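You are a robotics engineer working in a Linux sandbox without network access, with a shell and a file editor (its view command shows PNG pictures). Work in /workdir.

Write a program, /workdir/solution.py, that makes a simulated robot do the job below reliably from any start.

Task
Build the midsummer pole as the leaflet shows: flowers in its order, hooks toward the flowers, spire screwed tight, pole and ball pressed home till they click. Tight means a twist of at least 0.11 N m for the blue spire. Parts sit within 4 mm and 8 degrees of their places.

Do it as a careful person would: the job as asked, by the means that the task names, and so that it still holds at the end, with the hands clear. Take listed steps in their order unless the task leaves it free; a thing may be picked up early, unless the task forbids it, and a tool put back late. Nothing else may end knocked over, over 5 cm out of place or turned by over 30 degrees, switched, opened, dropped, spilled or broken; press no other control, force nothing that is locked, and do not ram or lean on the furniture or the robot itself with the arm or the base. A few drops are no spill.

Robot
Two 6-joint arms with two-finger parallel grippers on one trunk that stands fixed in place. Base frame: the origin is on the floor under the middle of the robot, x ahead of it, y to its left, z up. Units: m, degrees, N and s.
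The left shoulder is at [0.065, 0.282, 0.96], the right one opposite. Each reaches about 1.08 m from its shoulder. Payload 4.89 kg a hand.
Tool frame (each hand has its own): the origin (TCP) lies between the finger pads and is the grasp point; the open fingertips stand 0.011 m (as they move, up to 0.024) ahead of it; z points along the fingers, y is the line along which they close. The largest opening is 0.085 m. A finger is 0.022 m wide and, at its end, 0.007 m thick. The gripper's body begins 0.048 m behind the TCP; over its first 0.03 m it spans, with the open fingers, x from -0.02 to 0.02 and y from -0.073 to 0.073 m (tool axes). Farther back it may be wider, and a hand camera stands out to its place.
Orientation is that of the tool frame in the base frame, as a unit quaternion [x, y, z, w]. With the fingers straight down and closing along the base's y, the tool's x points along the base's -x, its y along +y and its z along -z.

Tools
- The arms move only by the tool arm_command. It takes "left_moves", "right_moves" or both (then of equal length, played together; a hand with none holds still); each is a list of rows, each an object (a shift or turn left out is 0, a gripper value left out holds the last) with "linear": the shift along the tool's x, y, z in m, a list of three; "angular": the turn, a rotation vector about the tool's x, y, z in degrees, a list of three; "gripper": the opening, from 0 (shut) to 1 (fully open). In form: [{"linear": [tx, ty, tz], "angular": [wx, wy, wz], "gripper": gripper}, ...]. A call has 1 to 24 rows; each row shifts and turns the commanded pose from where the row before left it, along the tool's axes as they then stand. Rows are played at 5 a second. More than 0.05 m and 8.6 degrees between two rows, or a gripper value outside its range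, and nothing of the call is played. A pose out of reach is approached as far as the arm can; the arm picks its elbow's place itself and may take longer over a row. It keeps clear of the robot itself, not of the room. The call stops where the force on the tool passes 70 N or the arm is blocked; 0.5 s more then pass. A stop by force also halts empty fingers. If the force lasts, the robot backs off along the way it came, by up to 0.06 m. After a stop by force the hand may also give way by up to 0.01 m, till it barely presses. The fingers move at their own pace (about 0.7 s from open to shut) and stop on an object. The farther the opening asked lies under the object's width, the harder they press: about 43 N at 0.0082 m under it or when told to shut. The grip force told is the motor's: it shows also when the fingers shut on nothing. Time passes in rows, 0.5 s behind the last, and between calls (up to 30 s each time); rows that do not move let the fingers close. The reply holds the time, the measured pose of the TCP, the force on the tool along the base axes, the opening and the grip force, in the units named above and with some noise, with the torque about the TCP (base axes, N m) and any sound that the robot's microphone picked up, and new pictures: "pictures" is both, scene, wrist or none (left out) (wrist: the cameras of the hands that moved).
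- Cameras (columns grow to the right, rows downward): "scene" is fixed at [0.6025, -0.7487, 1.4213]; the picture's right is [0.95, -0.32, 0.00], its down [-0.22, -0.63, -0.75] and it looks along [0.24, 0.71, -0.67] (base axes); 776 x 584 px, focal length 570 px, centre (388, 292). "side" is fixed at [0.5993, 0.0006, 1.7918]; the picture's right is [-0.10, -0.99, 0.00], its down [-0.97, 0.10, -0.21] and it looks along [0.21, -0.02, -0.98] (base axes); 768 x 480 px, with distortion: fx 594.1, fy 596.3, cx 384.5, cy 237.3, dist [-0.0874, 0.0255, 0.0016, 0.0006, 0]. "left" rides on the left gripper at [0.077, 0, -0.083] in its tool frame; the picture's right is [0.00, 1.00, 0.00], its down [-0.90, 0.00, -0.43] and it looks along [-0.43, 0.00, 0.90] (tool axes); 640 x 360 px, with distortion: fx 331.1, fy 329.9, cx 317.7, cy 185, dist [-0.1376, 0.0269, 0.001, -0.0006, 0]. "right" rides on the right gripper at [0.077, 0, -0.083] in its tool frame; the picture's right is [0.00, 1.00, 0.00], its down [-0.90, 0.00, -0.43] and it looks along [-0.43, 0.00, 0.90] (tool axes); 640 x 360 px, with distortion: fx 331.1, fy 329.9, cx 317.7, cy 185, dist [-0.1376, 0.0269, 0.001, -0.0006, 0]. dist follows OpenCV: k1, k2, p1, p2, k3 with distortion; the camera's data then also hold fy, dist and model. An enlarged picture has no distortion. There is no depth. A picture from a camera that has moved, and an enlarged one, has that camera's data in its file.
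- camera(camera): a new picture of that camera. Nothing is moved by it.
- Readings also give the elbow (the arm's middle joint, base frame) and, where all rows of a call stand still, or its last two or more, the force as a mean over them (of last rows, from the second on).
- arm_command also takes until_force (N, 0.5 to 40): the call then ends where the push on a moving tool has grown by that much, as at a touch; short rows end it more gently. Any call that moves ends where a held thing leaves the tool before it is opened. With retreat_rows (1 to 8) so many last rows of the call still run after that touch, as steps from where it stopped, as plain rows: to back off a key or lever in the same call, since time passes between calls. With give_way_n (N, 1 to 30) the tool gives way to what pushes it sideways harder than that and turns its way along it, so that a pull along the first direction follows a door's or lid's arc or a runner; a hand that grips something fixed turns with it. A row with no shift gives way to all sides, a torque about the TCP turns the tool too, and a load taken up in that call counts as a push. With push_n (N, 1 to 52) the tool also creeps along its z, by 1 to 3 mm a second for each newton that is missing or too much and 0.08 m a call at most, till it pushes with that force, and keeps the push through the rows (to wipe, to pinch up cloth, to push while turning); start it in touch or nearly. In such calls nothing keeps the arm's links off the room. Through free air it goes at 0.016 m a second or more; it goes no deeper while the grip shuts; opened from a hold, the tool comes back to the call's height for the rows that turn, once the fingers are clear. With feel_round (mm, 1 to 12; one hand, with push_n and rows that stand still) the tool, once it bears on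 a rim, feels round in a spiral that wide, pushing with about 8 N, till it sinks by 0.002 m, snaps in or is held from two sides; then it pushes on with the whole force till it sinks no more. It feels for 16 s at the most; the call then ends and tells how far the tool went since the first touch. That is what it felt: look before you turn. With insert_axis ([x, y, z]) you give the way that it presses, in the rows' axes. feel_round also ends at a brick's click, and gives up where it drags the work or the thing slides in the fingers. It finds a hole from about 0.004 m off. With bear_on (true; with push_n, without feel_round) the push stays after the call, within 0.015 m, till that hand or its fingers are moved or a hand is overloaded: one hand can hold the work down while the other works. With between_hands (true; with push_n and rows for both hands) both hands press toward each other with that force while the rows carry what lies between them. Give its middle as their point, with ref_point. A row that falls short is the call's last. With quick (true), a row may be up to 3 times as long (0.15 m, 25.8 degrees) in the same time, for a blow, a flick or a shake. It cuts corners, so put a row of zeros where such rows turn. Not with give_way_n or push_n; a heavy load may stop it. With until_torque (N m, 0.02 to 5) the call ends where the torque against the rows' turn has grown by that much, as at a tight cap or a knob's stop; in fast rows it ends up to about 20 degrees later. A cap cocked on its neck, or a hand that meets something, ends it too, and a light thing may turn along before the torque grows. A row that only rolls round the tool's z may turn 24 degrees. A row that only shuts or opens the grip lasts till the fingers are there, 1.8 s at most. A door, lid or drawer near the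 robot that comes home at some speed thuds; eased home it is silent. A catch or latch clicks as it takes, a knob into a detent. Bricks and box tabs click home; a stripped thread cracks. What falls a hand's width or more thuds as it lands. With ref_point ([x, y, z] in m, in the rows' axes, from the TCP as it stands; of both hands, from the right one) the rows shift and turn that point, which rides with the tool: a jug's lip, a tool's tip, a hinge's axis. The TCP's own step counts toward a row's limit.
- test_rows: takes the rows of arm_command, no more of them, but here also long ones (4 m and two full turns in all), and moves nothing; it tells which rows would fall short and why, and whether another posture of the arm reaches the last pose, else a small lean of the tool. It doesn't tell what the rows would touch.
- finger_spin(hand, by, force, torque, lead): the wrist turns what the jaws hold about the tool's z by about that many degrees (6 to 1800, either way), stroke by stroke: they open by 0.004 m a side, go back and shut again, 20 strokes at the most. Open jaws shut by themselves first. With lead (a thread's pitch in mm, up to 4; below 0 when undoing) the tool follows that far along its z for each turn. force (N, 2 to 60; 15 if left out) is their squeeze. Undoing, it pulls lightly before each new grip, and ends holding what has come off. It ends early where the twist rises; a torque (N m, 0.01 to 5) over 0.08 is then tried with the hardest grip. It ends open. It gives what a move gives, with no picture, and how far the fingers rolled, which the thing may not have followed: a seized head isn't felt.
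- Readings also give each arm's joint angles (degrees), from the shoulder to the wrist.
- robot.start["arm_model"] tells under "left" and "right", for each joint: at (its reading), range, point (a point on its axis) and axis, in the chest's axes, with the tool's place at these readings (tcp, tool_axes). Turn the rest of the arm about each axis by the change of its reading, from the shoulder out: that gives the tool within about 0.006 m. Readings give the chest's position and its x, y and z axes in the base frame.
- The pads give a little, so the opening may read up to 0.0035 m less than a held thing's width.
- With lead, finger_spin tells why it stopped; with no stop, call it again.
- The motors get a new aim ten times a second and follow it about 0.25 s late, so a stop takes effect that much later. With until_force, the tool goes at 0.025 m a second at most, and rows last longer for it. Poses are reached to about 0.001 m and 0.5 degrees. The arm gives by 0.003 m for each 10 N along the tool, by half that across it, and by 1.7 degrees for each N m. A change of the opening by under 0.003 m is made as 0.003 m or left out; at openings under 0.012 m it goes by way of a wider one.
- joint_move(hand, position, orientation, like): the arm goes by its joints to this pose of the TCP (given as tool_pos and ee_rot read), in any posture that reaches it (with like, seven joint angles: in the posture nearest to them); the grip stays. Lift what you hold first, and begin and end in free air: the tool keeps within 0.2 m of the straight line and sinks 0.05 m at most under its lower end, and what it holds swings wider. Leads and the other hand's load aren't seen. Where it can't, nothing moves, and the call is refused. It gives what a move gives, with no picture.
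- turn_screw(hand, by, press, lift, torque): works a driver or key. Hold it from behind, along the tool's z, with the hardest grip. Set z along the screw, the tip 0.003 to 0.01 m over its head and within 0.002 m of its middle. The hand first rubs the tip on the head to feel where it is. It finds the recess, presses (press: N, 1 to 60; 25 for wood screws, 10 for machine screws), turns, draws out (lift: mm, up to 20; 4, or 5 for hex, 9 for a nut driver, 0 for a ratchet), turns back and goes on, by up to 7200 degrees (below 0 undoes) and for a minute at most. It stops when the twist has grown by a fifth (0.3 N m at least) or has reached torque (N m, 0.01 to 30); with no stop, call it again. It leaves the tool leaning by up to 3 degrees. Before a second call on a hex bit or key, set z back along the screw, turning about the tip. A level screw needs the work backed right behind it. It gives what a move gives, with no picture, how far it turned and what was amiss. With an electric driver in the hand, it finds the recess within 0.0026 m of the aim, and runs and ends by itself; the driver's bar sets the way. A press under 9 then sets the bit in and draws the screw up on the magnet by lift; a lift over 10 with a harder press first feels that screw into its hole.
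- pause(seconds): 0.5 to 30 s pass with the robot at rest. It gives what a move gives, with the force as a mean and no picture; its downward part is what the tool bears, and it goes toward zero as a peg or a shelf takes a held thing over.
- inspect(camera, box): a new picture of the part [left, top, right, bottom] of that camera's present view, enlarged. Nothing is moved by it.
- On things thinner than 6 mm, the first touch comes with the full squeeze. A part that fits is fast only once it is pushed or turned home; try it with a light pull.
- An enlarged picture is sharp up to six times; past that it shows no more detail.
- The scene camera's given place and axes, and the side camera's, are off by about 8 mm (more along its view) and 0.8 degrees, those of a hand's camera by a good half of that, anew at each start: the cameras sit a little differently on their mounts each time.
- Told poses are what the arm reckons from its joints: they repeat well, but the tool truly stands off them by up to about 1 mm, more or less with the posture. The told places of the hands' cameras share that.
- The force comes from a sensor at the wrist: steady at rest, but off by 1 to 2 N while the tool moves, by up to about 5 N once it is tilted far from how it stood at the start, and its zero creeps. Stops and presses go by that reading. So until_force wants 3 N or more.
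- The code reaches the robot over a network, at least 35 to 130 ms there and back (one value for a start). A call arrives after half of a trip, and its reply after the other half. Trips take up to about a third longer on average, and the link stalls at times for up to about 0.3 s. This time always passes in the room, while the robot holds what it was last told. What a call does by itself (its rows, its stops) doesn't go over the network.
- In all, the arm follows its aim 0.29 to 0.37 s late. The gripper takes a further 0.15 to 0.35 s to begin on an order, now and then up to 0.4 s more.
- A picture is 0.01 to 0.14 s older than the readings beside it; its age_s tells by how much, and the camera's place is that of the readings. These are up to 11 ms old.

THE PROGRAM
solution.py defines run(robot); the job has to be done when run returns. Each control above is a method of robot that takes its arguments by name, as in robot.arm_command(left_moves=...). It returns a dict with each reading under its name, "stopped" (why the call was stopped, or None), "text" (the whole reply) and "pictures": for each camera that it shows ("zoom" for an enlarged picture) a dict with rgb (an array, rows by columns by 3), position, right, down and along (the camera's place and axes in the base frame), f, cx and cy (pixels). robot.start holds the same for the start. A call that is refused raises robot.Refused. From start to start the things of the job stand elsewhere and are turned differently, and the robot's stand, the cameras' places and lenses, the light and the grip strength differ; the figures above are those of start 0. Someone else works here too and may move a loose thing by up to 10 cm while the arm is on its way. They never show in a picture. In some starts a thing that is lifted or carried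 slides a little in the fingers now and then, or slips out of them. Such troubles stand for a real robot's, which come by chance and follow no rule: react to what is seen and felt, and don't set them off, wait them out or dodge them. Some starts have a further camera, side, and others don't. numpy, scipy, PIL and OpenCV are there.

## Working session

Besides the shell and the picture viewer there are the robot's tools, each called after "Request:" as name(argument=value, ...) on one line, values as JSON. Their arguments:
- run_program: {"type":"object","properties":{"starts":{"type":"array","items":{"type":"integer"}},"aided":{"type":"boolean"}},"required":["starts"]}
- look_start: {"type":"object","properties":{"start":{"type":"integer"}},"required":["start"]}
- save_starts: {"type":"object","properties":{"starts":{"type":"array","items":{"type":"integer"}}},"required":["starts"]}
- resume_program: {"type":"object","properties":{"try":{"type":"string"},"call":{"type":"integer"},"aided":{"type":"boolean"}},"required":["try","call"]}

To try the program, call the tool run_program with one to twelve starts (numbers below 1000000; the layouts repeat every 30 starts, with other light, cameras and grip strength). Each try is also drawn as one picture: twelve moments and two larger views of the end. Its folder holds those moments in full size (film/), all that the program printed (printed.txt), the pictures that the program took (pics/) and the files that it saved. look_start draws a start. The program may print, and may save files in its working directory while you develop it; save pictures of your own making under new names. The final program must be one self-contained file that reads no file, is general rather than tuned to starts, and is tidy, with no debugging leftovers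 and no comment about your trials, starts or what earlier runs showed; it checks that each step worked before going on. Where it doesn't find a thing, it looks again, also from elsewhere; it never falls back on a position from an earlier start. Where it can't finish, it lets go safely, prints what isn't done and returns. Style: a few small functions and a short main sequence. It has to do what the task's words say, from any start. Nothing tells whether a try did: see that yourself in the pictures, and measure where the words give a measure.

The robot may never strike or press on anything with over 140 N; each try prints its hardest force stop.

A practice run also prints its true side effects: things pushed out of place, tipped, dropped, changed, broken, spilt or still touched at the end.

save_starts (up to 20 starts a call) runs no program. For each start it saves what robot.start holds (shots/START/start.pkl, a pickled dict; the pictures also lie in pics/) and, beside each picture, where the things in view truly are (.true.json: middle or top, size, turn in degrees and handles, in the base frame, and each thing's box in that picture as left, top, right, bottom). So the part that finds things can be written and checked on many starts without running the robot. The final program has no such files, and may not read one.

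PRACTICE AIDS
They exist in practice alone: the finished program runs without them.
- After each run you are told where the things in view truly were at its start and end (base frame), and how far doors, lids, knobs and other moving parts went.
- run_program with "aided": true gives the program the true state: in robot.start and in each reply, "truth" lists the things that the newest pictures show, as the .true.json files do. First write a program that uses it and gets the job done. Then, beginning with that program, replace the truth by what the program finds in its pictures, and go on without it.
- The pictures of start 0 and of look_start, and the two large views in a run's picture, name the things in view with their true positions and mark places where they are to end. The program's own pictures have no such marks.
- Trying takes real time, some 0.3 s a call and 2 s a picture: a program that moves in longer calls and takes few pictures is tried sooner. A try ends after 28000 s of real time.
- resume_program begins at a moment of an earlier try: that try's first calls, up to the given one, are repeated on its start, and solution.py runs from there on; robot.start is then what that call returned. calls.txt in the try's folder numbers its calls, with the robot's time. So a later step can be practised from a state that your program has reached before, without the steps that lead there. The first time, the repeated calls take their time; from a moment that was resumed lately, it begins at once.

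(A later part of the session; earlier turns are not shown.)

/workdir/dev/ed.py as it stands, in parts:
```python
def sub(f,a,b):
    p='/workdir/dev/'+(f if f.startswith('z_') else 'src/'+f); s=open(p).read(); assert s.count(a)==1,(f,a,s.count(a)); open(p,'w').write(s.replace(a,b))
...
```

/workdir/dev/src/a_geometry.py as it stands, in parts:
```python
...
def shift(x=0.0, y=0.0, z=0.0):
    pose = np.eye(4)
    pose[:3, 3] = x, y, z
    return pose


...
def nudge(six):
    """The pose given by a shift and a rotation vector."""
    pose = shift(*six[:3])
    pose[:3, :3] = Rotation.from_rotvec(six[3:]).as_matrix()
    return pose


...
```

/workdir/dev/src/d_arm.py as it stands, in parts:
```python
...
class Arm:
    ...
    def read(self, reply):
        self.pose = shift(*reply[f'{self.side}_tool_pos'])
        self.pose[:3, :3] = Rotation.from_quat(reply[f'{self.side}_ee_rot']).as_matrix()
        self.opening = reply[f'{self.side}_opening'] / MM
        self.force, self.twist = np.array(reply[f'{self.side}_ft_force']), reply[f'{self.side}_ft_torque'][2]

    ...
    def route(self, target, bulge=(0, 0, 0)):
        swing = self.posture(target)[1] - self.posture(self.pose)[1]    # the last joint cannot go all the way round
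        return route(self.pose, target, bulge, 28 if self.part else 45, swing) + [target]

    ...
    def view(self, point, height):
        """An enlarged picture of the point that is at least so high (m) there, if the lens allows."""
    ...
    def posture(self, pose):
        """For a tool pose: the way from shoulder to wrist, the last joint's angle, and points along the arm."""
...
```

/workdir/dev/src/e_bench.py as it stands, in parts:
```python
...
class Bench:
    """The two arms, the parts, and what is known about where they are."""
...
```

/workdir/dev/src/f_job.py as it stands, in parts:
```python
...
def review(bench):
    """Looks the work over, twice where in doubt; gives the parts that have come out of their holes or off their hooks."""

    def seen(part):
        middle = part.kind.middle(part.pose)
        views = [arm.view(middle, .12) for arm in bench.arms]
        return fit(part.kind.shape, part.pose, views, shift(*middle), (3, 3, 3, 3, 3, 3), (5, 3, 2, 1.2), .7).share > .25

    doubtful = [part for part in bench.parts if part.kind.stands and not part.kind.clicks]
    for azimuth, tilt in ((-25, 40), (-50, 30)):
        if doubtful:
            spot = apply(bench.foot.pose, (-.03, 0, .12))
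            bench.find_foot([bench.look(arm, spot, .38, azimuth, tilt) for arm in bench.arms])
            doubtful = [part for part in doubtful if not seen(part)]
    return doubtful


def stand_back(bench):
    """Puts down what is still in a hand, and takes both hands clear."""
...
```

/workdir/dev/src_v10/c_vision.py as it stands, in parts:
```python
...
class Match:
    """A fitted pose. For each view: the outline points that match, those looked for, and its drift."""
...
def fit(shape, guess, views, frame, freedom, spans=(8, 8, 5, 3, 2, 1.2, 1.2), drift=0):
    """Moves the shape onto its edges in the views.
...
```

```bash
cd /workdir; cat dev/src/c_vision.py; echo ------; cat dev/z_dev.py; echo ------; cat dev/fake.py; echo -----; cat dev/build.sh; cat dev/t30.py
```

```text
# ---------------------------------------------------------------- seeing

# hue from, hue to, saturation from, saturation to, least brightness (the table's being 1)
COLOURS = {
    'green': (62, 150, .27, 1, .04), 'wood': (20, 64, .15, .56, .15), 'blue': (205, 240, .38, 1, .04),
    'purple': (252, 300, .3, 1, .04), 'pink': (312, 352, .2, 1, .2), 'red': (-8, 12, .6, 1, .12),
    'orange': (15, 32, .58, 1, .12), 'yellow': (34, 60, .52, 1, .08), 'white': (0, 360, 0, .2, .4),
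    'pale': (0, 360, 0, .28, .25), 'heart': (34, 60, .3, 1, .2), 'steel': (0, 360, 0, .3, 0),
}


def camera_pose(picture):
    pose = shift(*picture['position'])
    axes = [picture[axis] for axis in ('right', 'down', 'along')]
    pose[:3, :3] = Rotation.from_matrix(np.transpose(axes)).as_matrix()
    return pose


def sample(image, pixels, outside=0):
    pixels = np.float32(pixels)
    return cv2.remap(image, pixels[..., 0], pixels[..., 1], cv2.INTER_LINEAR, borderValue=outside)


class View:
    """One enlarged picture, sorted into colours."""

    def __init__(self, picture, mount, grey, distance):
        self.told, self.f = camera_pose(picture), picture['f']
        self.pose = self.told @ mount
        self.centre = np.array([picture['cx'], picture['cy']])
        self.pixel = distance / self.f
        rgb = cv2.GaussianBlur(picture['rgb'].astype(np.float32), (0, 0), 0.8)
        plain = (rgb.min(2) > .75 * rgb.max(2)) & (rgb.max(2) > 70)
        self.grey = np.median(rgb[plain], 0) if grey is None else grey
        self.rgb = rgb / self.grey
        self.hue, self.saturation, self.brightness = cv2.split(cv2.cvtColor(self.rgb, cv2.COLOR_RGB2HSV))
        self.masks = {'gripper': np.float32((self.brightness < .45) & (self.saturation < .25))}

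    def flattened(self, image, operation, size):
        """The image without its dark or bright spots that are smaller than size (mm)."""
        width = int(min(size * MM / self.pixel, 200)) | 1
        return cv2.morphologyEx(image, operation, np.ones((width, width)))

    def mask(self, colour):
        if colour not in self.masks:
            if colour == 'hole':
                inside = ((self.brightness < .8 * self.flattened(self.brightness, cv2.MORPH_CLOSE, 30))
                          & (self.mask('green') + self.mask('gripper') > 0))
            elif colour == 'bright':
                whiteness = self.rgb.min(2)
                inside = (whiteness > 1.1 * self.flattened(whiteness, cv2.MORPH_OPEN, 36)) & (self.mask('white') > 0)
            else:
                first, last, dull, vivid, dark = COLOURS[colour]
                inside = (((self.hue - first) % 360 <= last - first) & (self.brightness >= dark)
                          & (self.saturation >= dull) & (self.saturation <= vivid))
            self.masks[colour] = np.float32(inside)
        return self.masks[colour]

    def project(self, points, pose=np.eye(4)):
        seen = apply(inv(self.pose) @ pose, points)
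        return seen[..., :2] / np.maximum(seen[..., 2:], .02) * self.f + self.centre


def outline(shape, pose, view):
    """The shape's outline in a view, by colour: points in the shape's frame, and outward normals."""
    cover = np.zeros(view.hue.shape, np.uint8)
    rims = {}
    for colour, cloud in shape:
        pixels = view.project(cloud, pose)
        ring = cv2.convexHull(np.float32(pixels), returnPoints=False)[:, 0]
        ring = np.r_[ring, ring[0]]
        sides = np.diff(pixels[ring], axis=0)
        way = np.r_[0, np.cumsum(norm(sides, axis=1))]
        marks = np.linspace(0, way[-1], int(np.clip(way[-1] * view.pixel / (1.5 * MM), 16, 200)), False)
        along = sides[np.searchsorted(way, marks, 'right') - 1]
        points = np.stack([np.interp(marks, way, cloud[ring, k]) for k in range(3)], 1)
        normals = along[:, ::-1] * (1, -1) / norm(along, axis=1)[:, None]
        rims.setdefault(colour, []).append(np.c_[points, normals])
        if colour not in MARKS:
            cv2.fillConvexPoly(cover, np.int32(pixels[ring] * 16), 1, shift=4)
    for colour, rim in rims.items():
        points, normals = np.hsplit(np.vstack(rim), [3])
        beyond = np.rint(view.project(points, pose) + 2 * normals).astype(int)
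        keep = ((beyond >= 4) & (beyond < np.array(cover.shape[::-1]) - 4)).all(1)
        if colour not in MARKS:
            keep[keep] = cover[beyond[keep, 1], beyond[keep, 0]] == 0
        if keep.any():
            yield colour, points[keep], normals[keep]


def edges(shape, pose, view, span):
    """Looks across the outline, up to span (m) either way, for an edge with the right colour inside.

    Gives the outline's points, their normals, the pixels of their edges, and the number of
    points that the gripper does not hide.
    """
    found, looked = [np.zeros((0, 7))], 0
    step = max(span / view.pixel / 8, .6)
    places = np.arange(-9, 10)
    for colour, points, normals in outline(shape, pose, view):
        pixels = view.project(points, pose)
        lines = pixels[:, None] + np.arange(-11.5, 12)[:, None] * step * normals[:, None]
        rgb = sample(view.rgb, lines)
        inside, hidden, tone = (uniform_filter1d(values, 3, axis=1)[:, 1:-1] for values in (
            sample(view.mask(colour), lines), sample(view.mask('gripper'), lines, 1), np.log(rgb + .1)))
        change = tone[:, 3:] - tone[:, :-3]
        contrast = norm(change - .7 * change.mean(2, keepdims=True), axis=2)    # shading counts for less than tint
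        strength = inside[:, :-3] * (1 - .5 * inside[:, 3:]) * contrast / (contrast + .1)
        best = np.argmax(strength - .015 * np.abs(places), 1)
        rows = np.arange(len(best))
        near = best[:, None] + np.arange(5)
        steepness = np.sum(np.diff(rgb, axis=1) ** 2, 2)[rows[:, None], near] ** 2 + 1e-12
        offset = np.average(near - 11, 1, steepness) * step
        sharp = strength[rows, best] > .22
        if colour != 'hole':
            sharp &= hidden[rows, best + 3] < .6
            looked -= np.sum((hidden[:, 12] > .5) & ~sharp)
        looked += len(rows)
        found.append(np.c_[points, normals, pixels + offset[:, None] * normals][sharp])
    return *np.hsplit(np.vstack(found), [3, 5]), looked


def misses(pose, view, points, normals, pixels):
    """How far (m) the outline stands off the edges, and how that changes with the pose."""
    local = inv(view.pose) @ pose
    seen = apply(local, points)
    flat = seen[:, :2] / seen[:, 2:]
    miss = np.sum((flat - (pixels - view.centre) / view.f) * normals, 1) * seen[:, 2]
    slope = np.c_[normals, -np.sum(normals * flat, 1)] @ local[:3, :3]
    return miss, np.c_[slope, np.cross(points, slope)]


@dataclass
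class Match:
    """A fitted pose. For each view: the outline points that match, those looked for, and its drift."""
    pose: np.ndarray = None
    matched: np.ndarray = 0
    looked: np.ndarray = 0
    drifts: list = ()

    @property
    def share(self):
        return np.sum(self.matched) / (np.sum(self.looked) + 10)


def fit(shape, guess, views, frame, freedom, spans=(8, 8, 5, 3, 2, 1.2, 1.2), drift=0):
    """Moves the shape onto its edges in the views.

    freedom tells how far it may stray from the guess along and about the frame's axes (mm, degrees),
    drift how far each view may see it sideways of where the others do (mm).
    """
    spread = np.r_[np.multiply(freedom[:3], MM), np.radians(freedom[3:]), [drift * MM] * 2 * len(views)]
    stiffness = 1 / np.maximum(spread, 1e-6) ** 2
    shape = [(colour, apply(inv(frame) @ guess, cloud)) for colour, cloud in shape]
    pose, sideways, drifts = frame, np.zeros((len(views), 2)), [np.eye(4)] * len(views)
    for span in np.multiply(spans, MM):
        found = [edges(shape, own @ pose, view, span) for view, own in zip(views, drifts)]
        points, normals, pixels, looked = zip(*found)
        for _ in range(2):
            each, slopes = zip(*map(misses, drifts @ pose, views, points, normals, pixels))
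            miss, slope = np.concatenate(each), np.c_[np.vstack(slopes), block_diag(*normals)]
            weight = 1 / (1 + (3 * miss / span) ** 2) ** 2 / MM ** 2
            pull = slope.T @ (weight * miss) + stiffness * np.r_[as_six(inv(frame) @ pose), sideways.ravel()]
            step = -np.linalg.solve(slope.T * weight @ slope + np.diag(stiffness), pull)
            pose, sideways = pose @ nudge(step[:6]), sideways + step[6:].reshape(-1, 2)
            drifts = [shift(*view.pose[:3, :2] @ way) for view, way in zip(views, sideways)]
    matched = [np.sum(np.abs(miss) < max(.7 * MM, 1.2 * view.pixel)) for miss, view in zip(each, views)]
    return Match(pose @ inv(frame) @ guess, matched, looked, drifts)


def best_of(matches):
    return max(matches, key=lambda match: match.share, default=Match())


def refit(shape, guess, views, frame, freedom, jumps, drift=0):
    """The best of a close fit at the guess and of wider ones that start from these jumps of the frame."""
    return best_of([fit(shape, guess, views, frame, freedom, (3, 3, 2, 1.2, 1.2), drift)]
                   + [fit(shape, frame @ jump @ inv(frame) @ guess, views, frame @ jump, freedom, drift=drift)
                      for jump in jumps])


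def fit_resting(kind, guess, views):
    """Fits a part that rests on something, by sliding and turning it there."""
    freedom = (15, 15, 0, 0, 0, 30 * bool(kind.symmetry or guess[2, 2] < .99))
    angles = range(0, kind.symmetry, 20) if 0 < kind.symmetry <= 90 else (0,)
    return best_of(fit(kind.shape, guess @ turn('z', angle), views, shift(*kind.middle(guess)), freedom,
                       (14, 9, 6, 3, 2, 1.2, 1.2)) for angle in angles)


def fit_freely(kind, guess, views):
    """Fits a part that may lean or perch, from views of several sides."""
    return refit(kind.shape, guess, views, shift(*kind.middle(guess)), (10, 10, 10, 15, 15, 15),
                 [shift(z=rise * MM) for rise in (-6, 0, 6, 12)])


CELL = 3
GRID = block(range(540, 1180, CELL), range(-640, 640, CELL), (0,)).reshape(214, -1, 3)


def occupancy(colour, z, views):
    """For each cell of the grid at the level z, the share of the views that show the colour there."""
    pixels = [view.project(GRID + (0, 0, z)) for view in views]
    votes = sum(sample(view.mask(colour), spots) for view, spots in zip(views, pixels))
    voters = sum(1 - sample(view.mask('gripper'), spots, 1) for view, spots in zip(views, pixels))
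    return votes / (voters + 2)


def guesses(kind, rest, views, mask):
    """Poses at which the section of the part's body fills a patch of the mask, with none of it around."""
    z = kind.middle(rest)[2]
    filled = occupancy(mask, z, views)
    body = apply(rest, kind.filling(kind.shape[0][0]))
    section = body[np.abs(body[:, 2] - z) < 4 * MM]
    radius = int(norm(section[:, :2], axis=1).max() / MM / CELL)
    margin = 3 + radius // 8
    half = radius + margin + 2
    period = kind.symmetry if rest[2, 2] > .99 else 360
    width, length = sorted(np.ptp(section[:, :2], axis=0))
    long = length > 1.7 * width and period >= 180
    yaws, scores = range(0, 180, 6) if long else (0,), []
    for yaw in yaws:
        inner = np.zeros((2 * half + 1,) * 2, np.float32)
        inner[tuple(np.rint(apply(turn('z', yaw), section)[:, :2].T / MM / CELL + half).astype(int))] = 1
        inner = cv2.morphologyEx(inner, cv2.MORPH_CLOSE, np.ones((3, 3)))
        outer = cv2.dilate(inner, np.ones((2 * margin + 1,) * 2)) - inner
        scores.append(cv2.filter2D(filled, -1, inner / inner.sum() - outer / outer.sum()))
    score, yaw = np.max(scores, 0), np.take(yaws, np.argmax(scores, 0))
    peaks = (score == cv2.dilate(score, np.ones((13, 13)))) & (score > max(.3 * score.max(), .05))
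    centre = shift(*section.mean(0)[:2])
    for k in np.argsort(-score[peaks])[:16]:
        for extra in range(0, 360, 180 if long else 30) if period == 360 else (0,):
            yield shift(*GRID[peaks][k]) @ turn('z', yaw[peaks][k]) @ centre @ turn('z', extra) @ inv(centre) @ rest


def search(kind, views, rests=(), possible=lambda pose: True):
    """Places where the views may show such a part, standing as supplied or in one of the rests; the best first."""
    colour = kind.shape[0][0]
    masks = {'white': ['bright'], 'green': ['green', 'hole'][:1 + bool(rests)]}.get(colour, [colour])
    matches = [fit_resting(kind, guess, views) for rest in (kind.supplied, *rests) for mask in masks
               for guess in guesses(kind, rest, views, mask) if possible(guess)]
    return sorted((match for match in matches if possible(match.pose)), key=lambda match: -match.share)


def calibrate(foot, views_by_arm):
    """Finds how the cameras truly sit on their hands from views of the foot; gives the mounts and the foot's pose."""
    spread = np.r_[np.tile([4 * MM] * 3 + [np.radians(.5)] * 3, 2), 1, 1, 1]
    views = sum(views_by_arm, [])

    def unpack(values):
        mounts = [nudge(six) for six in values[:12].reshape(2, 6)]
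        for mount, own in zip(mounts, views_by_arm):
            for view in own:
                view.pose = view.told @ mount
        return mounts, foot @ nudge(np.r_[values[12:14], 0, 0, 0, values[14]])

    def errors(values):
        pose = unpack(values)[1]
        return np.concatenate([misses(pose, view, *seen[:3])[0] / MM for view, seen in zip(views, found)]
                              + [2 * values / spread])

    values = np.zeros(15)
    for span in (14, 14, 8, 4, 2, 1.5):
        pose = unpack(values)[1]
        found = [edges(FOOT.shape, pose, view, span * MM) for view in views]
        values = least_squares(errors, values, x_scale=MM, loss='cauchy', f_scale=span / 4).x
    return unpack(values)


------


# ======== development wrapper (not part of the final program)
import pickle as _pk, sys as _sys, time as _time, traceback as _tb
np.set_printoptions(precision=1, suppress=True, linewidth=220)
_OUT = open('out.txt', 'w'); _REC = []; _ST = dict(n=OPTS.get('call', 0), t=0, part='survey', quiet=0)
def _P(*a): print(*a, file=_OUT, flush=True)
def _yaw(P): return np.degrees(np.arctan2(-P[0, 1], P[1, 1]))
def _d(A, B):
    D = as_six(inv(A) @ B); return f'{(B-A)[:3,3]*1000} {np.degrees(A[:3,:3]@D[3:])}'
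def _desc(P): z = P[:3, 2]; return '%.0f/%.0f%s' % (heading(z), np.degrees(np.arccos(np.clip(-z[2], -1, 1))), '^' * int(P[2, 0] > 0))
def _who():
    f = _sys._getframe(2); o = []
    while f and len(o) < 2:
        if f.f_code.co_name not in ('follow', 'move', 'call', 'go', 'reach', '<listcomp>', '<genexpr>', 'wrapped'): o.append(f.f_code.co_name)
        f = f.f_back
    return '<'.join(o)
class _Proxy:
    def __init__(s, r): s.r = r; s.start = r.start; s.Refused = r.Refused
    def __getattr__(s, name):
        def call(**k):
            r = getattr(s.r, name)(**k); _ST['n'] += 1
            if name == 'inspect': _ST['pic'] = r['pictures']['zoom']
            elif name == 'test_rows':
                if 'fall short' in r['text']: _P(f"  {_ST['n']} test", r['text'][:140])
            elif 'time' in r:
                h = _ST['h'] = 'left' if 'left_moves' in k else 'right' if 'right_moves' in k else _ST['h']; _ST['t'] = r['time']
                ex = [l.split('; the commanded')[0][:150] for l in r['text'].split('\n') if not l.startswith(('time', 'left_', 'right_', 'chest')) and 'joints allow' not in l]
                _P(f"  {_ST['n']} t={r['time']} {h[0]} {_who()} n={len(k.get(h+'_moves',()))}{' GUARDED'*(k.get('until_force')==12)} p={np.array(r[h+'_tool_pos'])*1000} F={np.array(r[h+'_ft_force'])} T={r[h+'_ft_torque']} o={r[h+'_opening']*1000:.1f}", *ex)
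            return r
        return call
_View = View
class View(_View):
    def __init__(s, picture, *a):
        super().__init__(picture, *a); s.n = _ST['n']; s.canvas = picture['rgb'].copy(); s.k = 0; s.name = f"v{s.n:03d}_{_ST['part'].replace(' ','')}.jpg"
        s.meta = dict(n=s.n, pic={k: v for k, v in picture.items() if k != 'rgb'}, grey=s.grey, distance=s.pixel * s.f)
        cv2.imwrite(s.name, s.canvas[::-1, ::-1, ::-1])
def _draw(shape, pose, v, col):
    for c, p, n in outline(shape, pose, v):
        for u in v.project(p, pose): cv2.circle(v.canvas, tuple(np.int32(u * 16).tolist()), 6, col, -1, cv2.LINE_AA, 4)
    cv2.imwrite(v.name, v.canvas[::-1, ::-1, ::-1], [1, 92])
_fit, _search, _rest, _measure, _plan, _install, _cal, _stock, _find, _pick = fit, search, fit_resting, measure, plan, install, calibrate, Bench.take_stock, Bench.find, fetch
_refit = refit
def refit(shape, guess, views, *a, **k):
    m = _refit(shape, guess, views, *a, **k); _ST['last'] = views
    if k:
        _P(f"    reg {[v.n for v in views]} {_d(guess,m.pose)} {m.share:.2f} {np.array(m.matched)} drift {np.array([norm(d[:3,3]) for d in m.drifts])*1000}")
        for v, d in zip(views, m.drifts): _draw(shape, d @ m.pose, v, (0, 255, 255))
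    return m
_best = best_of
def best_of(m): _ST['best'] = r = _best(m); return r
def _quiet(f, *a, **k):
    _ST['quiet'] += 1
    try: return f(*a, **k)
    finally: _ST['quiet'] -= 1
def _note(what, views, **k): _REC.append(dict(what=what, part=_ST['part'], views=[dict(v.meta, pose=v.pose) for v in views], **k))
def search(kind, views, rests=(), possible=lambda pose: True):
    t = _time.time(); r = _quiet(_search, kind, views, rests, possible); _ST.setdefault('r', {})[kind] = r
    if len(rests):
        top = sorted(r, key=lambda m: -m.share)[:5]; _note('search', views, poses=[(m.pose, m.share) for m in r])
        _P(f"  search {[v.n for v in views]} cpu {_time.time()-t:.0f}", *[f"{kind.middle(m.pose)*1000} up{m.pose[2,2]:.2f} {m.share:.2f}|" for m in top])
        for v in views:
            if top: _draw(kind.shape, top[0].pose, v, (255, 255, 0))
    return r
def fit_resting(kind, guess, views):
    m = _quiet(_rest, kind, guess, views)
    if not _ST['quiet']:
        _P(f"    rest {[v.n for v in views]} {_d(guess,m.pose)} {m.share:.2f} {np.array(m.matched)}"); _note('rest', views, guess=guess, pose=m.pose)
        for v in views: _draw(kind.shape, m.pose, v, (255, 0, 255))
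    return m
def _take(s, views):
    _stock(s, views); parts = s.racks + [p for p in s.parts if not p.placed]; _note('stock', views, name=[p.name for p in parts], pose=[p.found for p in parts])
    for part in parts:
        ok = part.found is not None
        _P(f"  stock {part.name}", *((part.found[:3, 3] * 1000, '%.0f' % _yaw(part.found)) if ok else ('NO',)), sorted([int(x.share * 100) for x in _ST['r'][part.kind]])[::-1][:4])
        if ok:
            for v in views: _draw(part.kind.shape, part.found, v, (255, 0, 255))
Bench.take_stock = _take
def _fnd(s, part):
    _P('  find', part.name); _find(s, part); _P('  found', part.name, part.kind.middle(part.found) * 1000, 'axis', part.found[:3, 2].round(2).tolist())
Bench.find = _fnd
def fetch(bench, part):
    arm = _pick(bench, part); drops = OPTS.get('drop', {}); drops = drops.get(_KEY, {})
    for name in list(drops):
        if name in part.name:
            share = drops.pop(name); lean = 0
            if isinstance(share, list): share, lean = share
            if name == 'white' and isinstance(share, tuple):
                bench.foot.found = shift(*share[:2]) @ bench.foot.pose @ turn('z', share[2]); _P('  INJECTED foot error'); continue
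            target = part.seat @ shift(-part.kind.waits[0] * MM, 0, (part.kind.depth + part.kind.waits[1]) * MM) @ arm.hold
            poses = next(bench.routes(arm, target, arm.opening))[0]
            arm.follow(poses[:max(int(len(poses) * share), 1)])
            if lean: arm.follow([arm.pose @ turn('y', a) for a in np.linspace(0, lean, 13)[1:]])
            _P('  INJECTED DROP at', arm.pose[:3, 3] * 1000); arm.set_fingers(arm.grip.width + 12); arm.set_fingers(0)
    return arm
import os as _os
_KEY = int(_os.getcwd().rsplit('start', 1)[1]) if 'start' in _os.getcwd() else -1
def calibrate(foot, vv):
    for k, v in enumerate(vv): _note('cal', v, arm=k, guess=foot)
    m, P = _cal(foot, vv); _P('  calibrate', *[as_six(x) * 1000 for x in m], P[:3, 3] * 1000, _yaw(P))
    for v in sum(vv, []): _draw(FOOT.shape, P, v, (0, 255, 255))
    return m, P
_view = Arm.view
def _v(s, *a):
    v = _view(s, *a); _ST.setdefault('views', []).append(dict(v.meta, pose=v.pose)); return v
Arm.view = _v
def measure(bench, arm, part):
    _ST['views'] = []; rec = dict(what='measure', part=part.name, guess=arm.pose @ inv(arm.hold) if arm.part else part.seat, parent=part.parent.pose, seat=part.seat, tool=arm.pose, views=_ST['views']); _REC.append(rec)
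    try: rec['pose'] = r = _measure(bench, arm, part)
    finally: _ST['views'] = []
    _P('   measure vs seat', _d(part.seat, r), '| vs guess', _d(rec['guess'] if arm.part else part.seat, r), 'held' if arm.part else 'free', '%.2f' % _ST['best'].share, np.array(_ST['best'].matched))
    for v in _ST['last']: _draw(part.kind.shape, r, v, (255, 0, 255))
    return r
def plan(bench, part):
    t = _time.time(); r = _plan(bench, part); to = part.seat if r.stopover is None else r.stopover
    _P(f"   plan {r.arm.side} c{r.cost:.0f} w{r.grip.width}/{r.grip.opening} {_desc(part.pose@r.take)} > {_desc(to@r.hold)}", '' if r.stopover is None else f'stopover {to[:3,3]*1000} up{to[2,2]:.1f} yaw {_yaw(to):.0f}', f"cpu {_time.time()-t:.1f}")
    return r
def _save(bench):
    _pk.dump(_REC, open('rec.pkl', 'wb'))
    _pk.dump(dict(racks=[r.found for r in bench.racks], parts={p.name: (p.found, p.placed, p.slack) for p in [bench.foot] + bench.parts}, arms=[(a.mount, a.grey) for a in bench.arms]), open(f"state{_ST['n']:03d}.pkl", 'wb'))
def install(bench, part):
    _ST['part'] = part.name; _ST['bench'] = bench
    if part.placed or _ST.get('over') or any(k in part.name for k in OPTS.get('skip', ())): return
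    _save(bench); _P(f"== {part.name} after call {_ST['n']} t={_ST['t']}")
    try: _install(bench, part)
    except Mishap as e:
        _P('!! MISHAP', e)
        _r = bench.arms[0].robot.r.camera(camera='scene')['pictures']['scene']['rgb']; _ST['n'] += 1; cv2.imwrite(f"v{_ST['n']:03d}_scene.jpeg", _r[..., ::-1])
        if not OPTS.get('go_on') or part.kind in (POLE, LONG_BAR, SLEEVE, SHORT_BAR, SPIRE): raise
        for arm in bench.arms:
            if arm.part: let_go(arm)
        part.placed = True
    _ST['over'] = part.name == OPTS.get('stop')
_Mishap = Mishap.__init__
def _mi(s, *a): _Mishap(s, *a); _P('! mishap:', *a)
Mishap.__init__ = _mi
if 'state' in OPTS:
    def _load(s):
        S = _pk.load(open(OPTS['state'], 'rb'))
        for r, x in zip(s.racks, S['racks']): r.found = x
        for p in [s.foot] + s.parts: p.found, p.placed, p.slack = S['parts'][p.name]; p.slack = np.zeros(6) + p.slack * (np.size(p.slack) > 1)
        for a, x in zip(s.arms, S['arms']): a.mount, a.grey = x
    Bench.survey = _load
_run = run
def run(robot):
    t = _time.time()
    if 'state' in OPTS:
        S0 = _pk.load(open(OPTS['state'].rsplit('/', 1)[0] + '/start.pkl', 'rb')); cur = dict(robot.start)
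        init = Arm.__init__
        def _init(s, r, side):
            r.start = S0; init(s, r, side); s.read(cur)
        Arm.__init__ = _init
    else: S0 = {k: v for k, v in robot.start.items() if k != 'truth'}
    _pk.dump(S0, open('start.pkl', 'wb'))
    try: _run(_Proxy(robot))
    except Exception: _P(_tb.format_exc()); print(_tb.format_exc()[-400:])
    _pk.dump(_REC, open('rec.pkl', 'wb'))
    if 'bench' in _ST: _save(_ST['bench'])
    _P(f"END t={_ST['t']} real={_time.time()-t:.0f}")
------
# kinematic dry run: no pictures, parts known exactly.  args: run dirs (state file) or shot numbers
exec(open('/workdir/dev/tv.py').read())
def layout(s):
    T=things(s); out={}; P=lambda t,z,x=0:shift(*t['centre'][:2],z)@turn('z',t['yaw']+90)@shift(x)
    S=pickle.load(open(f'/workdir/shots/{s}/start.pkl','rb'))
    w={'large':[],'small':[]}; racks=[None]*3; fl=[]
    for t in T:
        n=t['name']
        if 'flower' in n: out[n]=P(t,.746); fl.append(out[n])
        elif 'wreath' in n: w[n.split()[0]].append(P(t,.746))
        elif 'crossbar' in n: out[n.split()[0]+' bar']=P(t,.74,.015)
        elif 'sleeve' in n: out['sleeve']=P(t,.74)
        elif 'foot' in n: out['foot']=P(t,.74,.02)
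        elif 'birch' in n: B=P(t,.746); out['left birch']=B; out['right birch']=B@shift(0,-.075); out['pole']=B@shift(0,-.155); racks[1]=B@shift(0,-.08,-.006)
    for k in w:
        for side,p in zip(('left','right'),w[k]): out[f'{k} {side} wreath']=p
    out['spire']=shift(.69,-.07,.74); out['ball']=shift(.70,.02,.74)
    return S,out,racks
def from_run(name):
    d=f'/workdir/runs/{name}'; S=pickle.load(open(sorted(glob.glob(d+'/state*.pkl'))[0],'rb'))
    racks=S['racks'] if isinstance(S['racks'],list) else pickle.load(open(d+'/racks.pkl','rb'))
    return pickle.load(open(d+'/start.pkl','rb')),{k:v[0] for k,v in S['parts'].items()},racks
class Fake:
    class Refused(Exception): pass
    def __init__(s,S): s.start=S; s.r={k:v for k,v in S.items() if k.startswith(('left_','right_'))}; s.t=0; s.tw=0; s.bad=set()
    def arm_command(s,**k):
        h='left' if 'left_moves' in k else 'right'; arm=B.arms[h=='right']; P=arm.pose; s.t+=.6
        for r in k[h+'_moves']:
            assert norm(r['linear'])<=.05 and norm(r['angular'])<=8.6,r
            P=P@nudge(np.r_[r['linear'],np.radians(r['angular'])]); s.t+=max(.2,norm(r['linear'])/.025*('until_force' in k))
            if 'gripper' in r: s.r[h+'_opening']=r['gripper']*.085 or arm.grip.width*MM; s.t+=.5
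            st,roll,pts=arm.posture(P); o=B.other(arm); d=norm(pts[:,None]-o.posture(o.pose)[2],axis=2).min()
            if st>.812: s.bad.add(f'reach {h} {CUR.name}')
            if abs(roll)>172: s.bad.add(f'roll {h} {CUR.name}')
            if d<.16: s.bad.add(f'arms {h} {CUR.name}')
            g=gap(B.obstacles(without=CUR),P,gripper_boxes(round(s.r[h+'_opening']/MM))); s.g=min(s.g,g)
        s.r[h+'_tool_pos']=P[:3,3]; s.r[h+'_ee_rot']=Rotation.from_matrix(P[:3,:3]).as_quat()
        if 'until_torque' in k:
            s.tw+=1
            if s.tw>2: return dict(s.r,stopped='x',text='')
        if len(k[h+'_moves'])==2 and s.tw>2: return dict(s.r,stopped=None,text='',**{h+'_ft_torque':[0,0,.3]})
        return dict(s.r,stopped=None,text='heard: snap'*(k.get('until_force',0)>17))
Arm.view=lambda *a:None
fit_resting=lambda k,g,v,*a:Match(g,np.array([99]),np.array([99]))
measure=lambda b,a,p:(watch(b,a,p),a.pose@inv(a.hold) if a.part else p.seat)[1]
def desc(P): z=P[:3,2]; return '%.0f/%.0f%s'%(heading(z),np.degrees(np.arccos(np.clip(-z[2],-1,1))),'^'*int(P[2,0]>0))
Bench.find_foot=lambda *a:None
_pick=grasp
def grasp(b,p):
    r=_pick(b,p); LOG.append(f"{p.name[:7]}:{r.arm.side[0]} c{r.cost:.0f} {desc(p.pose@r.take)}>{desc((p.seat if r.stopover is None else r.stopover)@r.hold)}"+('' if r.stopover is None else f' via {r.stopover[:2,3].round(2)} yaw{yaw_of(r.stopover):.0f} up{r.stopover[2,2]:.0f}')); return r
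def setup(s):
    global B,R,CUR,LOG
    S,out,racks=from_run(s) if '_' in s else layout(int(s)); R=Fake(S); B=Bench(R); LOG=[]; CUR=B.foot; R.g=1
    for v in B.overviews(): pass
    for arm in B.arms:
        for az,t in CALIBRATION: B.look(arm,apply(out['foot'],(-.02,0,.024)),.32,az,t)
    for r,x in zip(B.racks,racks): r.found=x
    for p in [B.foot]+B.parts: p.found=out.get(p.name)
if __name__=='__main__':
  for s in sys.argv[1:]:
    t0=time.time(); setup(s)
    for CUR in B.parts:
        if CUR.found is None: continue
        R.g=1
        try: install(B,CUR); LOG[-1]+=f' g{R.g*1000:.0f}'
        except Mishap as e: LOG.append(f'!!{e}'); CUR.placed=True
    stand_back(B)
    print(s,f'sim {R.t:.0f} cpu {time.time()-t0:.0f}',R.bad,' | '.join(LOG),flush=True)
-----
#!/bin/bash
# build.sh            -> clean solution.py ; build.sh "dict(...)" -> with the development wrapper
cd /workdir; cat dev/src/[a-y]_*.py > solution.py
if [ -n "$1" ]; then printf '\n\nOPTS = %s\n' "$1" >> solution.py; cat dev/z_dev.py >> solution.py; fi
python -m py_compile solution.py && wc -l solution.py
exec(open('/workdir/dev/tv.py').read())
d='/workdir/runs/036_start29'; S=pickle.load(open(sorted(glob.glob(d+'/state*.pkl'))[-2],'rb')); st=pickle.load(open(d+'/start.pkl','rb'))
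class R: start=st
B=Bench(R)
for a,x in zip(B.arms,S['arms']): a.mount,a.grey=x
for p in [B.foot]+B.parts: p.found,p.placed,p.slack=S['parts'][p.name]
ball=[p for p in B.parts if p.name=='ball'][0]; L,A=B.arms
def V(n,arm,pt):
    f=f'/workdir/runs/035_start29/pics/{n}_zoom'; j=json.load(open(f+'.json')); j['rgb']=np.ascontiguousarray(cv2.imread(f+'.png')[...,::-1])
    v=View(j,arm.mount,arm.grey,norm(np.array(j['position'])-pt)); v.im=j['rgb'].copy(); return v
vs=[V(431,A,ball.seat[:3,3]),V(432,L,ball.seat[:3,3])]
A.pose=vs[0].told@inv(A.camera); guess=A.pose@inv(BALL.grips[0].pose)
B.foot.found=shift(*(guess-ball.seat)[:2,3])@B.foot.found
register(B,ball.parent,vs); print('guess vs seat',(guess-ball.seat)[:3,3]*1000)
frame=shift(*BALL.middle(guess))@turn('z',heading(A.pose[:3,2]))
for s in (None,0,7,14,21):
    m=fit(BALL.shape,guess,vs,frame,(6,3,6,2,6,0),(3,3,2,1.2,1.2)) if s is None else fit(BALL.shape,shift(z=-s*MM)@guess,vs,shift(z=-s*MM)@frame,(6,3,6,2,6,0))
    print(s,(m.pose-guess)[:3,3]*1000,np.degrees(as_six(inv(guess)@m.pose)[3:]),round(m.share,2),m.matched,m.looked)
m=refit(BALL.shape,guess,vs,frame,(6,3,6,2,6,0),[shift(z=-s*MM) for s in (0,7,14,21)])
ims=[]
for v in vs:
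    c=v.project(BALL.middle(guess)).astype(int); im=np.uint8(255*(v.im/255.)**.5); draw(im,BALL.shape,m.pose,v); cut=lambda i:cv2.resize(i[max(c[1]-70,0):c[1]+70,c[0]-70:c[0]+70][::-1,::-1],None,fx=2.5,fy=2.5)
    ims+=[cut(im),cut(np.uint8(np.dstack([v.mask('yellow'),v.mask('gripper')*.5,v.mask('gripper')*.5])*255))]
mont(ims,4)
```

```bash
cd /workdir; cat dev/ed.py; cat dev/tv.py | head -40; python - <<'E'
exec(open('/workdir/dev/ed.py').read())
import inspect
print(inspect.getsource(sub) if 0 else '')
E
sed -i 's|swing = self.posture(target)\[1\] - self.posture(self.pose)\[1\]|swing = self.posture(self.pose)[1] - self.posture(target)[1]|' dev/src/d_arm.py; grep -n "swing" dev/src/d_arm.py; awk 'length>120{print FILENAME": "FNR": "length}' dev/src/*.py
```

```text
def sub(f,a,b):
    p='/workdir/dev/'+(f if f.startswith('z_') else 'src/'+f); s=open(p).read(); assert s.count(a)==1,(f,a,s.count(a)); open(p,'w').write(s.replace(a,b))
def cut(f,a,b,new):
    p='/workdir/dev/'+(f if f.startswith('z_') else 'src/'+f); s=open(p).read(); i=s.index(a); j=s.index(b,i+1); open(p,'w').write(s[:i]+new+s[j:])
import pickle,glob,sys,time,json,os
src=''.join(open(f).read() for f in sorted(glob.glob('/workdir/dev/src/[a-y]_*.py')))
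exec(compile(src,'sol','exec'))
np.set_printoptions(precision=2,suppress=True,linewidth=200)
def yaw_of(P): return np.degrees(np.arctan2(-P[0,1],P[1,1]))
def undist(pic):
    if 'dist' not in pic: return pic
    K=np.array([[pic['f'],0,pic['cx']],[0,pic.get('fy',pic['f']),pic['cy']],[0,0,1.]]); K2=K.copy(); K2[1,1]=K2[0,0]
    q={k:v for k,v in pic.items() if k not in('dist','fy')}; q['rgb']=cv2.undistort(pic['rgb'],K,np.array(pic['dist'],float),None,K2); return q
def draw(im,shape,pose,view,col=(255,0,255)):
    for c,p,n in outline(shape,pose,view):
        for u in view.project(p,pose): cv2.circle(im,tuple(np.int32(u*16).tolist()),8,col,-1,cv2.LINE_AA,4)
    return im
def mont(ims,cols,f='/workdir/dev/m1.png'):
    h=max(i.shape[0] for i in ims); w=max(i.shape[1] for i in ims); R=(len(ims)+cols-1)//cols
    o=np.zeros((R*h,cols*w,3),np.uint8)
    for k,i in enumerate(ims): o[k//cols*h:k//cols*h+i.shape[0],k%cols*w:k%cols*w+i.shape[1]]=i
    cv2.imwrite(f,o[...,::-1])
def things(s):
    out=[]
    for f in glob.glob(f'/workdir/shots/{s}/pics/*.true.json'):
        T=json.load(open(f)); T=T if isinstance(T,list) else T.get('things',T)
        out+=[t for t in T if not any(t['name']==o['name'] and t['centre']==o['centre'] for o in out)]
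    return out
class Run:
    def __init__(s,name):
        s.dir=f'/workdir/runs/{name}'; s.rec=pickle.load(open(s.dir+'/rec.pkl','rb')) if os.path.exists(s.dir+'/rec.pkl') else []
        ns=sorted(int(os.path.basename(f)[1:4]) for f in glob.glob(s.dir+'/v*.jpg')); s.file=dict(zip(ns,sorted(glob.glob(s.dir+'/pics/*_zoom.png'))[-len(ns):]))
    def view(s,m):
        rgb=np.ascontiguousarray(cv2.imread(s.file[m['n']])[...,::-1]); v=View(dict(m['pic'],rgb=rgb),np.eye(4),m['grey'],m['distance']); v.pose=m['pose']; v.im=rgb; v.n=m['n']; return v
    def at(s,n): return [r for r in s.rec if any(v['n']==n for v in r['views'])]
    def v(s,n): return [s.view(v) for v in s.at(n)[-1]['views'] if v['n']==n][0]
PARTS={p.name:p for p in (lambda f,p:[f]+p)(*leaflet())}
def crop(im,u,w=80,h=80,k=4): 
    return cv2.resize(cv2.getRectSubPix(im,(w,h),(float(u[0]),float(u[1]))),None,fx=k,fy=k,interpolation=cv2.INTER_NEAREST)[::-1,::-1]

73:        swing = self.posture(self.pose)[1] - self.posture(target)[1]    # the last joint cannot go all the way round
74:        return route(self.pose, target, bulge, 28 if self.part else 45, swing) + [target]
dev/src/f_job.py: 299: 122
dev/src/f_job.py: 304: 121
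```

```bash
cd /workdir; cat runs/037*/printed.txt | cut -c1-400 | head -30; python - <<'E'
exec(open('/workdir/dev/ed.py').read())
sub('f_job.py','"""Looks the work over, twice where in doubt; gives the parts that have come out of their holes or off their hooks."""','"""Looks the work over, twice where in doubt; gives the parts that have left their holes or hooks."""')
sub('f_job.py',"""        views = [arm.view(middle, .12) for arm in bench.arms]
        return fit(part.kind.shape, part.pose, views, shift(*middle), (3, 3, 3, 3, 3, 3), (5, 3, 2, 1.2), .7).share > .25
""","""        views = [arm.view(middle, .12) for arm in bench.arms]
        return fit(part.kind.shape, part.pose, views, shift(*middle), (3,) * 6, (5, 3, 2, 1.2), .7).share > .25
""")
s=open('dev/fake.py').read()
s=s.replace("    def arm_command(s,**k):","""    def test_rows(s,**k):
        h='left' if 'left_moves' in k else 'right'; arm=B.arms[h=='right']; P=arm.pose; last=arm.posture(P)[1]; assert len(k[h+'_moves'])<=24
        for r in k[h+'_moves']:
            P=P@nudge(np.r_[r['linear'],np.radians(r['angular'])]); st,roll,_=arm.posture(P)
            if st>.83 or abs(roll-last)>180: s.short+=1; return dict(text='rows fall short')
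            last=roll
        return dict(text='every row is in reach')
    short=guarded=0
    def arm_command(s,**k):
        s.guarded+=k.get('until_force')==12
        if k.get('until_force')==12: s.bad.add(f'guarded {CUR.name} {sys._getframe(3).f_code.co_name}<{sys._getframe(5).f_code.co_name}')""")
s=s.replace("    stand_back(B)\n","    CUR=B.foot; fit=lambda *a:Match(None,[0],[9]); review(B)\n    stand_back(B)\n")
s=s.replace("R.bad,' | '.join(LOG)","'short',R.short,R.bad,' | '.join(l for l in LOG if os.environ.get('V') or 'via' in l or '!' in l or 'g-' in l)")
s=s.replace("def setup(s):","""_tr=Bench.travel
def _t(b,a,t,*r):
    if sys._getframe(1).f_code.co_name=='look': R.bad.add(f'lookhome {CUR.name}')
    return _tr(b,a,t,*r)
Bench.travel=_t
def setup(s):""")
open('dev/fake.py','w').write(s)
E
export OMP_NUM_THREADS=1; (timeout 550 python dev/fake.py 0 2 4 6 8 10 12 14 > /tmp/f1.txt 2>&1 & timeout 550 python dev/fake.py 28 29 1 3 5 7 9 11 > /tmp/f2.txt 2>&1; wait); cat /tmp/f1.txt /tmp/f2.txt
```

```text
ok {'stopped': None, 'every row is in reach': '', 'pictures': {}} 'every row is in reach'
far {'stopped': None, 'left hand would fall short': 'row 2, 3 (row 2: joint 3 at its end (1 is at the shoulder); short by 0.16 m and 0.0 degrees; no clear posture reaches the last pose from here)', 'pictures': {}} 'left hand would fall short: row 2, 3 (row 2: joint 3 at its end (1 is at the shoulder); short by 0.16 m and 0.0 degrees; no clear posture reaches the last pose from here)'
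meet {'stopped': None, 'left hand would fall short': 'row 4 (row 4: the arm would meet the other arm; short by 0.126 m and 0.0 degrees; no clear posture reaches the last pose from here)', 'pictures': {}} 'left hand would fall short: row 4 (row 4: the arm would meet the other arm; short by 0.126 m and 0.0 degrees; no clear posture reaches the last pose from here)'
roll {'stopped': None, 'left hand would fall short': 'row 2, 3 (row 2: joint 6 at its end (1 is at the shoulder); short by 0.002 m and 27.0 degrees; another posture of the arm reaches the last pose)', 'pictures': {}} 'left hand would fall short: row 2, 3 (row 2: joint 6 at its end (1 is at the shoulder); short by 0.002 m and 27.0 degrees; another posture of the arm reaches the last pose)'
0 sim 726 cpu 37 short 0 set() 
2 sim 732 cpu 36 short 0 set() 
4 sim 726 cpu 39 short 0 set() 
6 sim 724 cpu 43 short 0 set() 
8 sim 734 cpu 38 short 0 set() 
10 sim 735 cpu 36 short 0 set() 
12 sim 728 cpu 36 short 0 set() 
14 sim 726 cpu 35 short 0 set() 
Trouble: the left arm finds no way.
Trouble: the left arm finds no way.
Trouble: the left arm finds no way.
Trouble: the left arm finds no way.
Trouble: the left arm finds no way.
Trouble: the left arm finds no way.
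28 sim 787 cpu 92 short 240 {'reach left spire'} short b:r c20 88/35^>180/35^ via [ 0.74 -0.28] yaw90 up1 | !!the short bar could not be mounted | spire:r c-1 15/33>21/33 g-1000
29 sim 720 cpu 43 short 0 set() 
1 sim 729 cpu 39 short 0 set() 
3 sim 724 cpu 41 short 0 set() 
5 sim 728 cpu 35 short 0 set() 
7 sim 762 cpu 56 short 0 set() short b:r c23 78/45^>120/45^ via [ 0.79 -0.32] yaw30 up1 | short b:l c12 -60/35^>-75/35^ g-1000
9 sim 725 cpu 36 short 0 set() 
11 sim 728 cpu 38 short 0 {'arms left orange flower'} 
```

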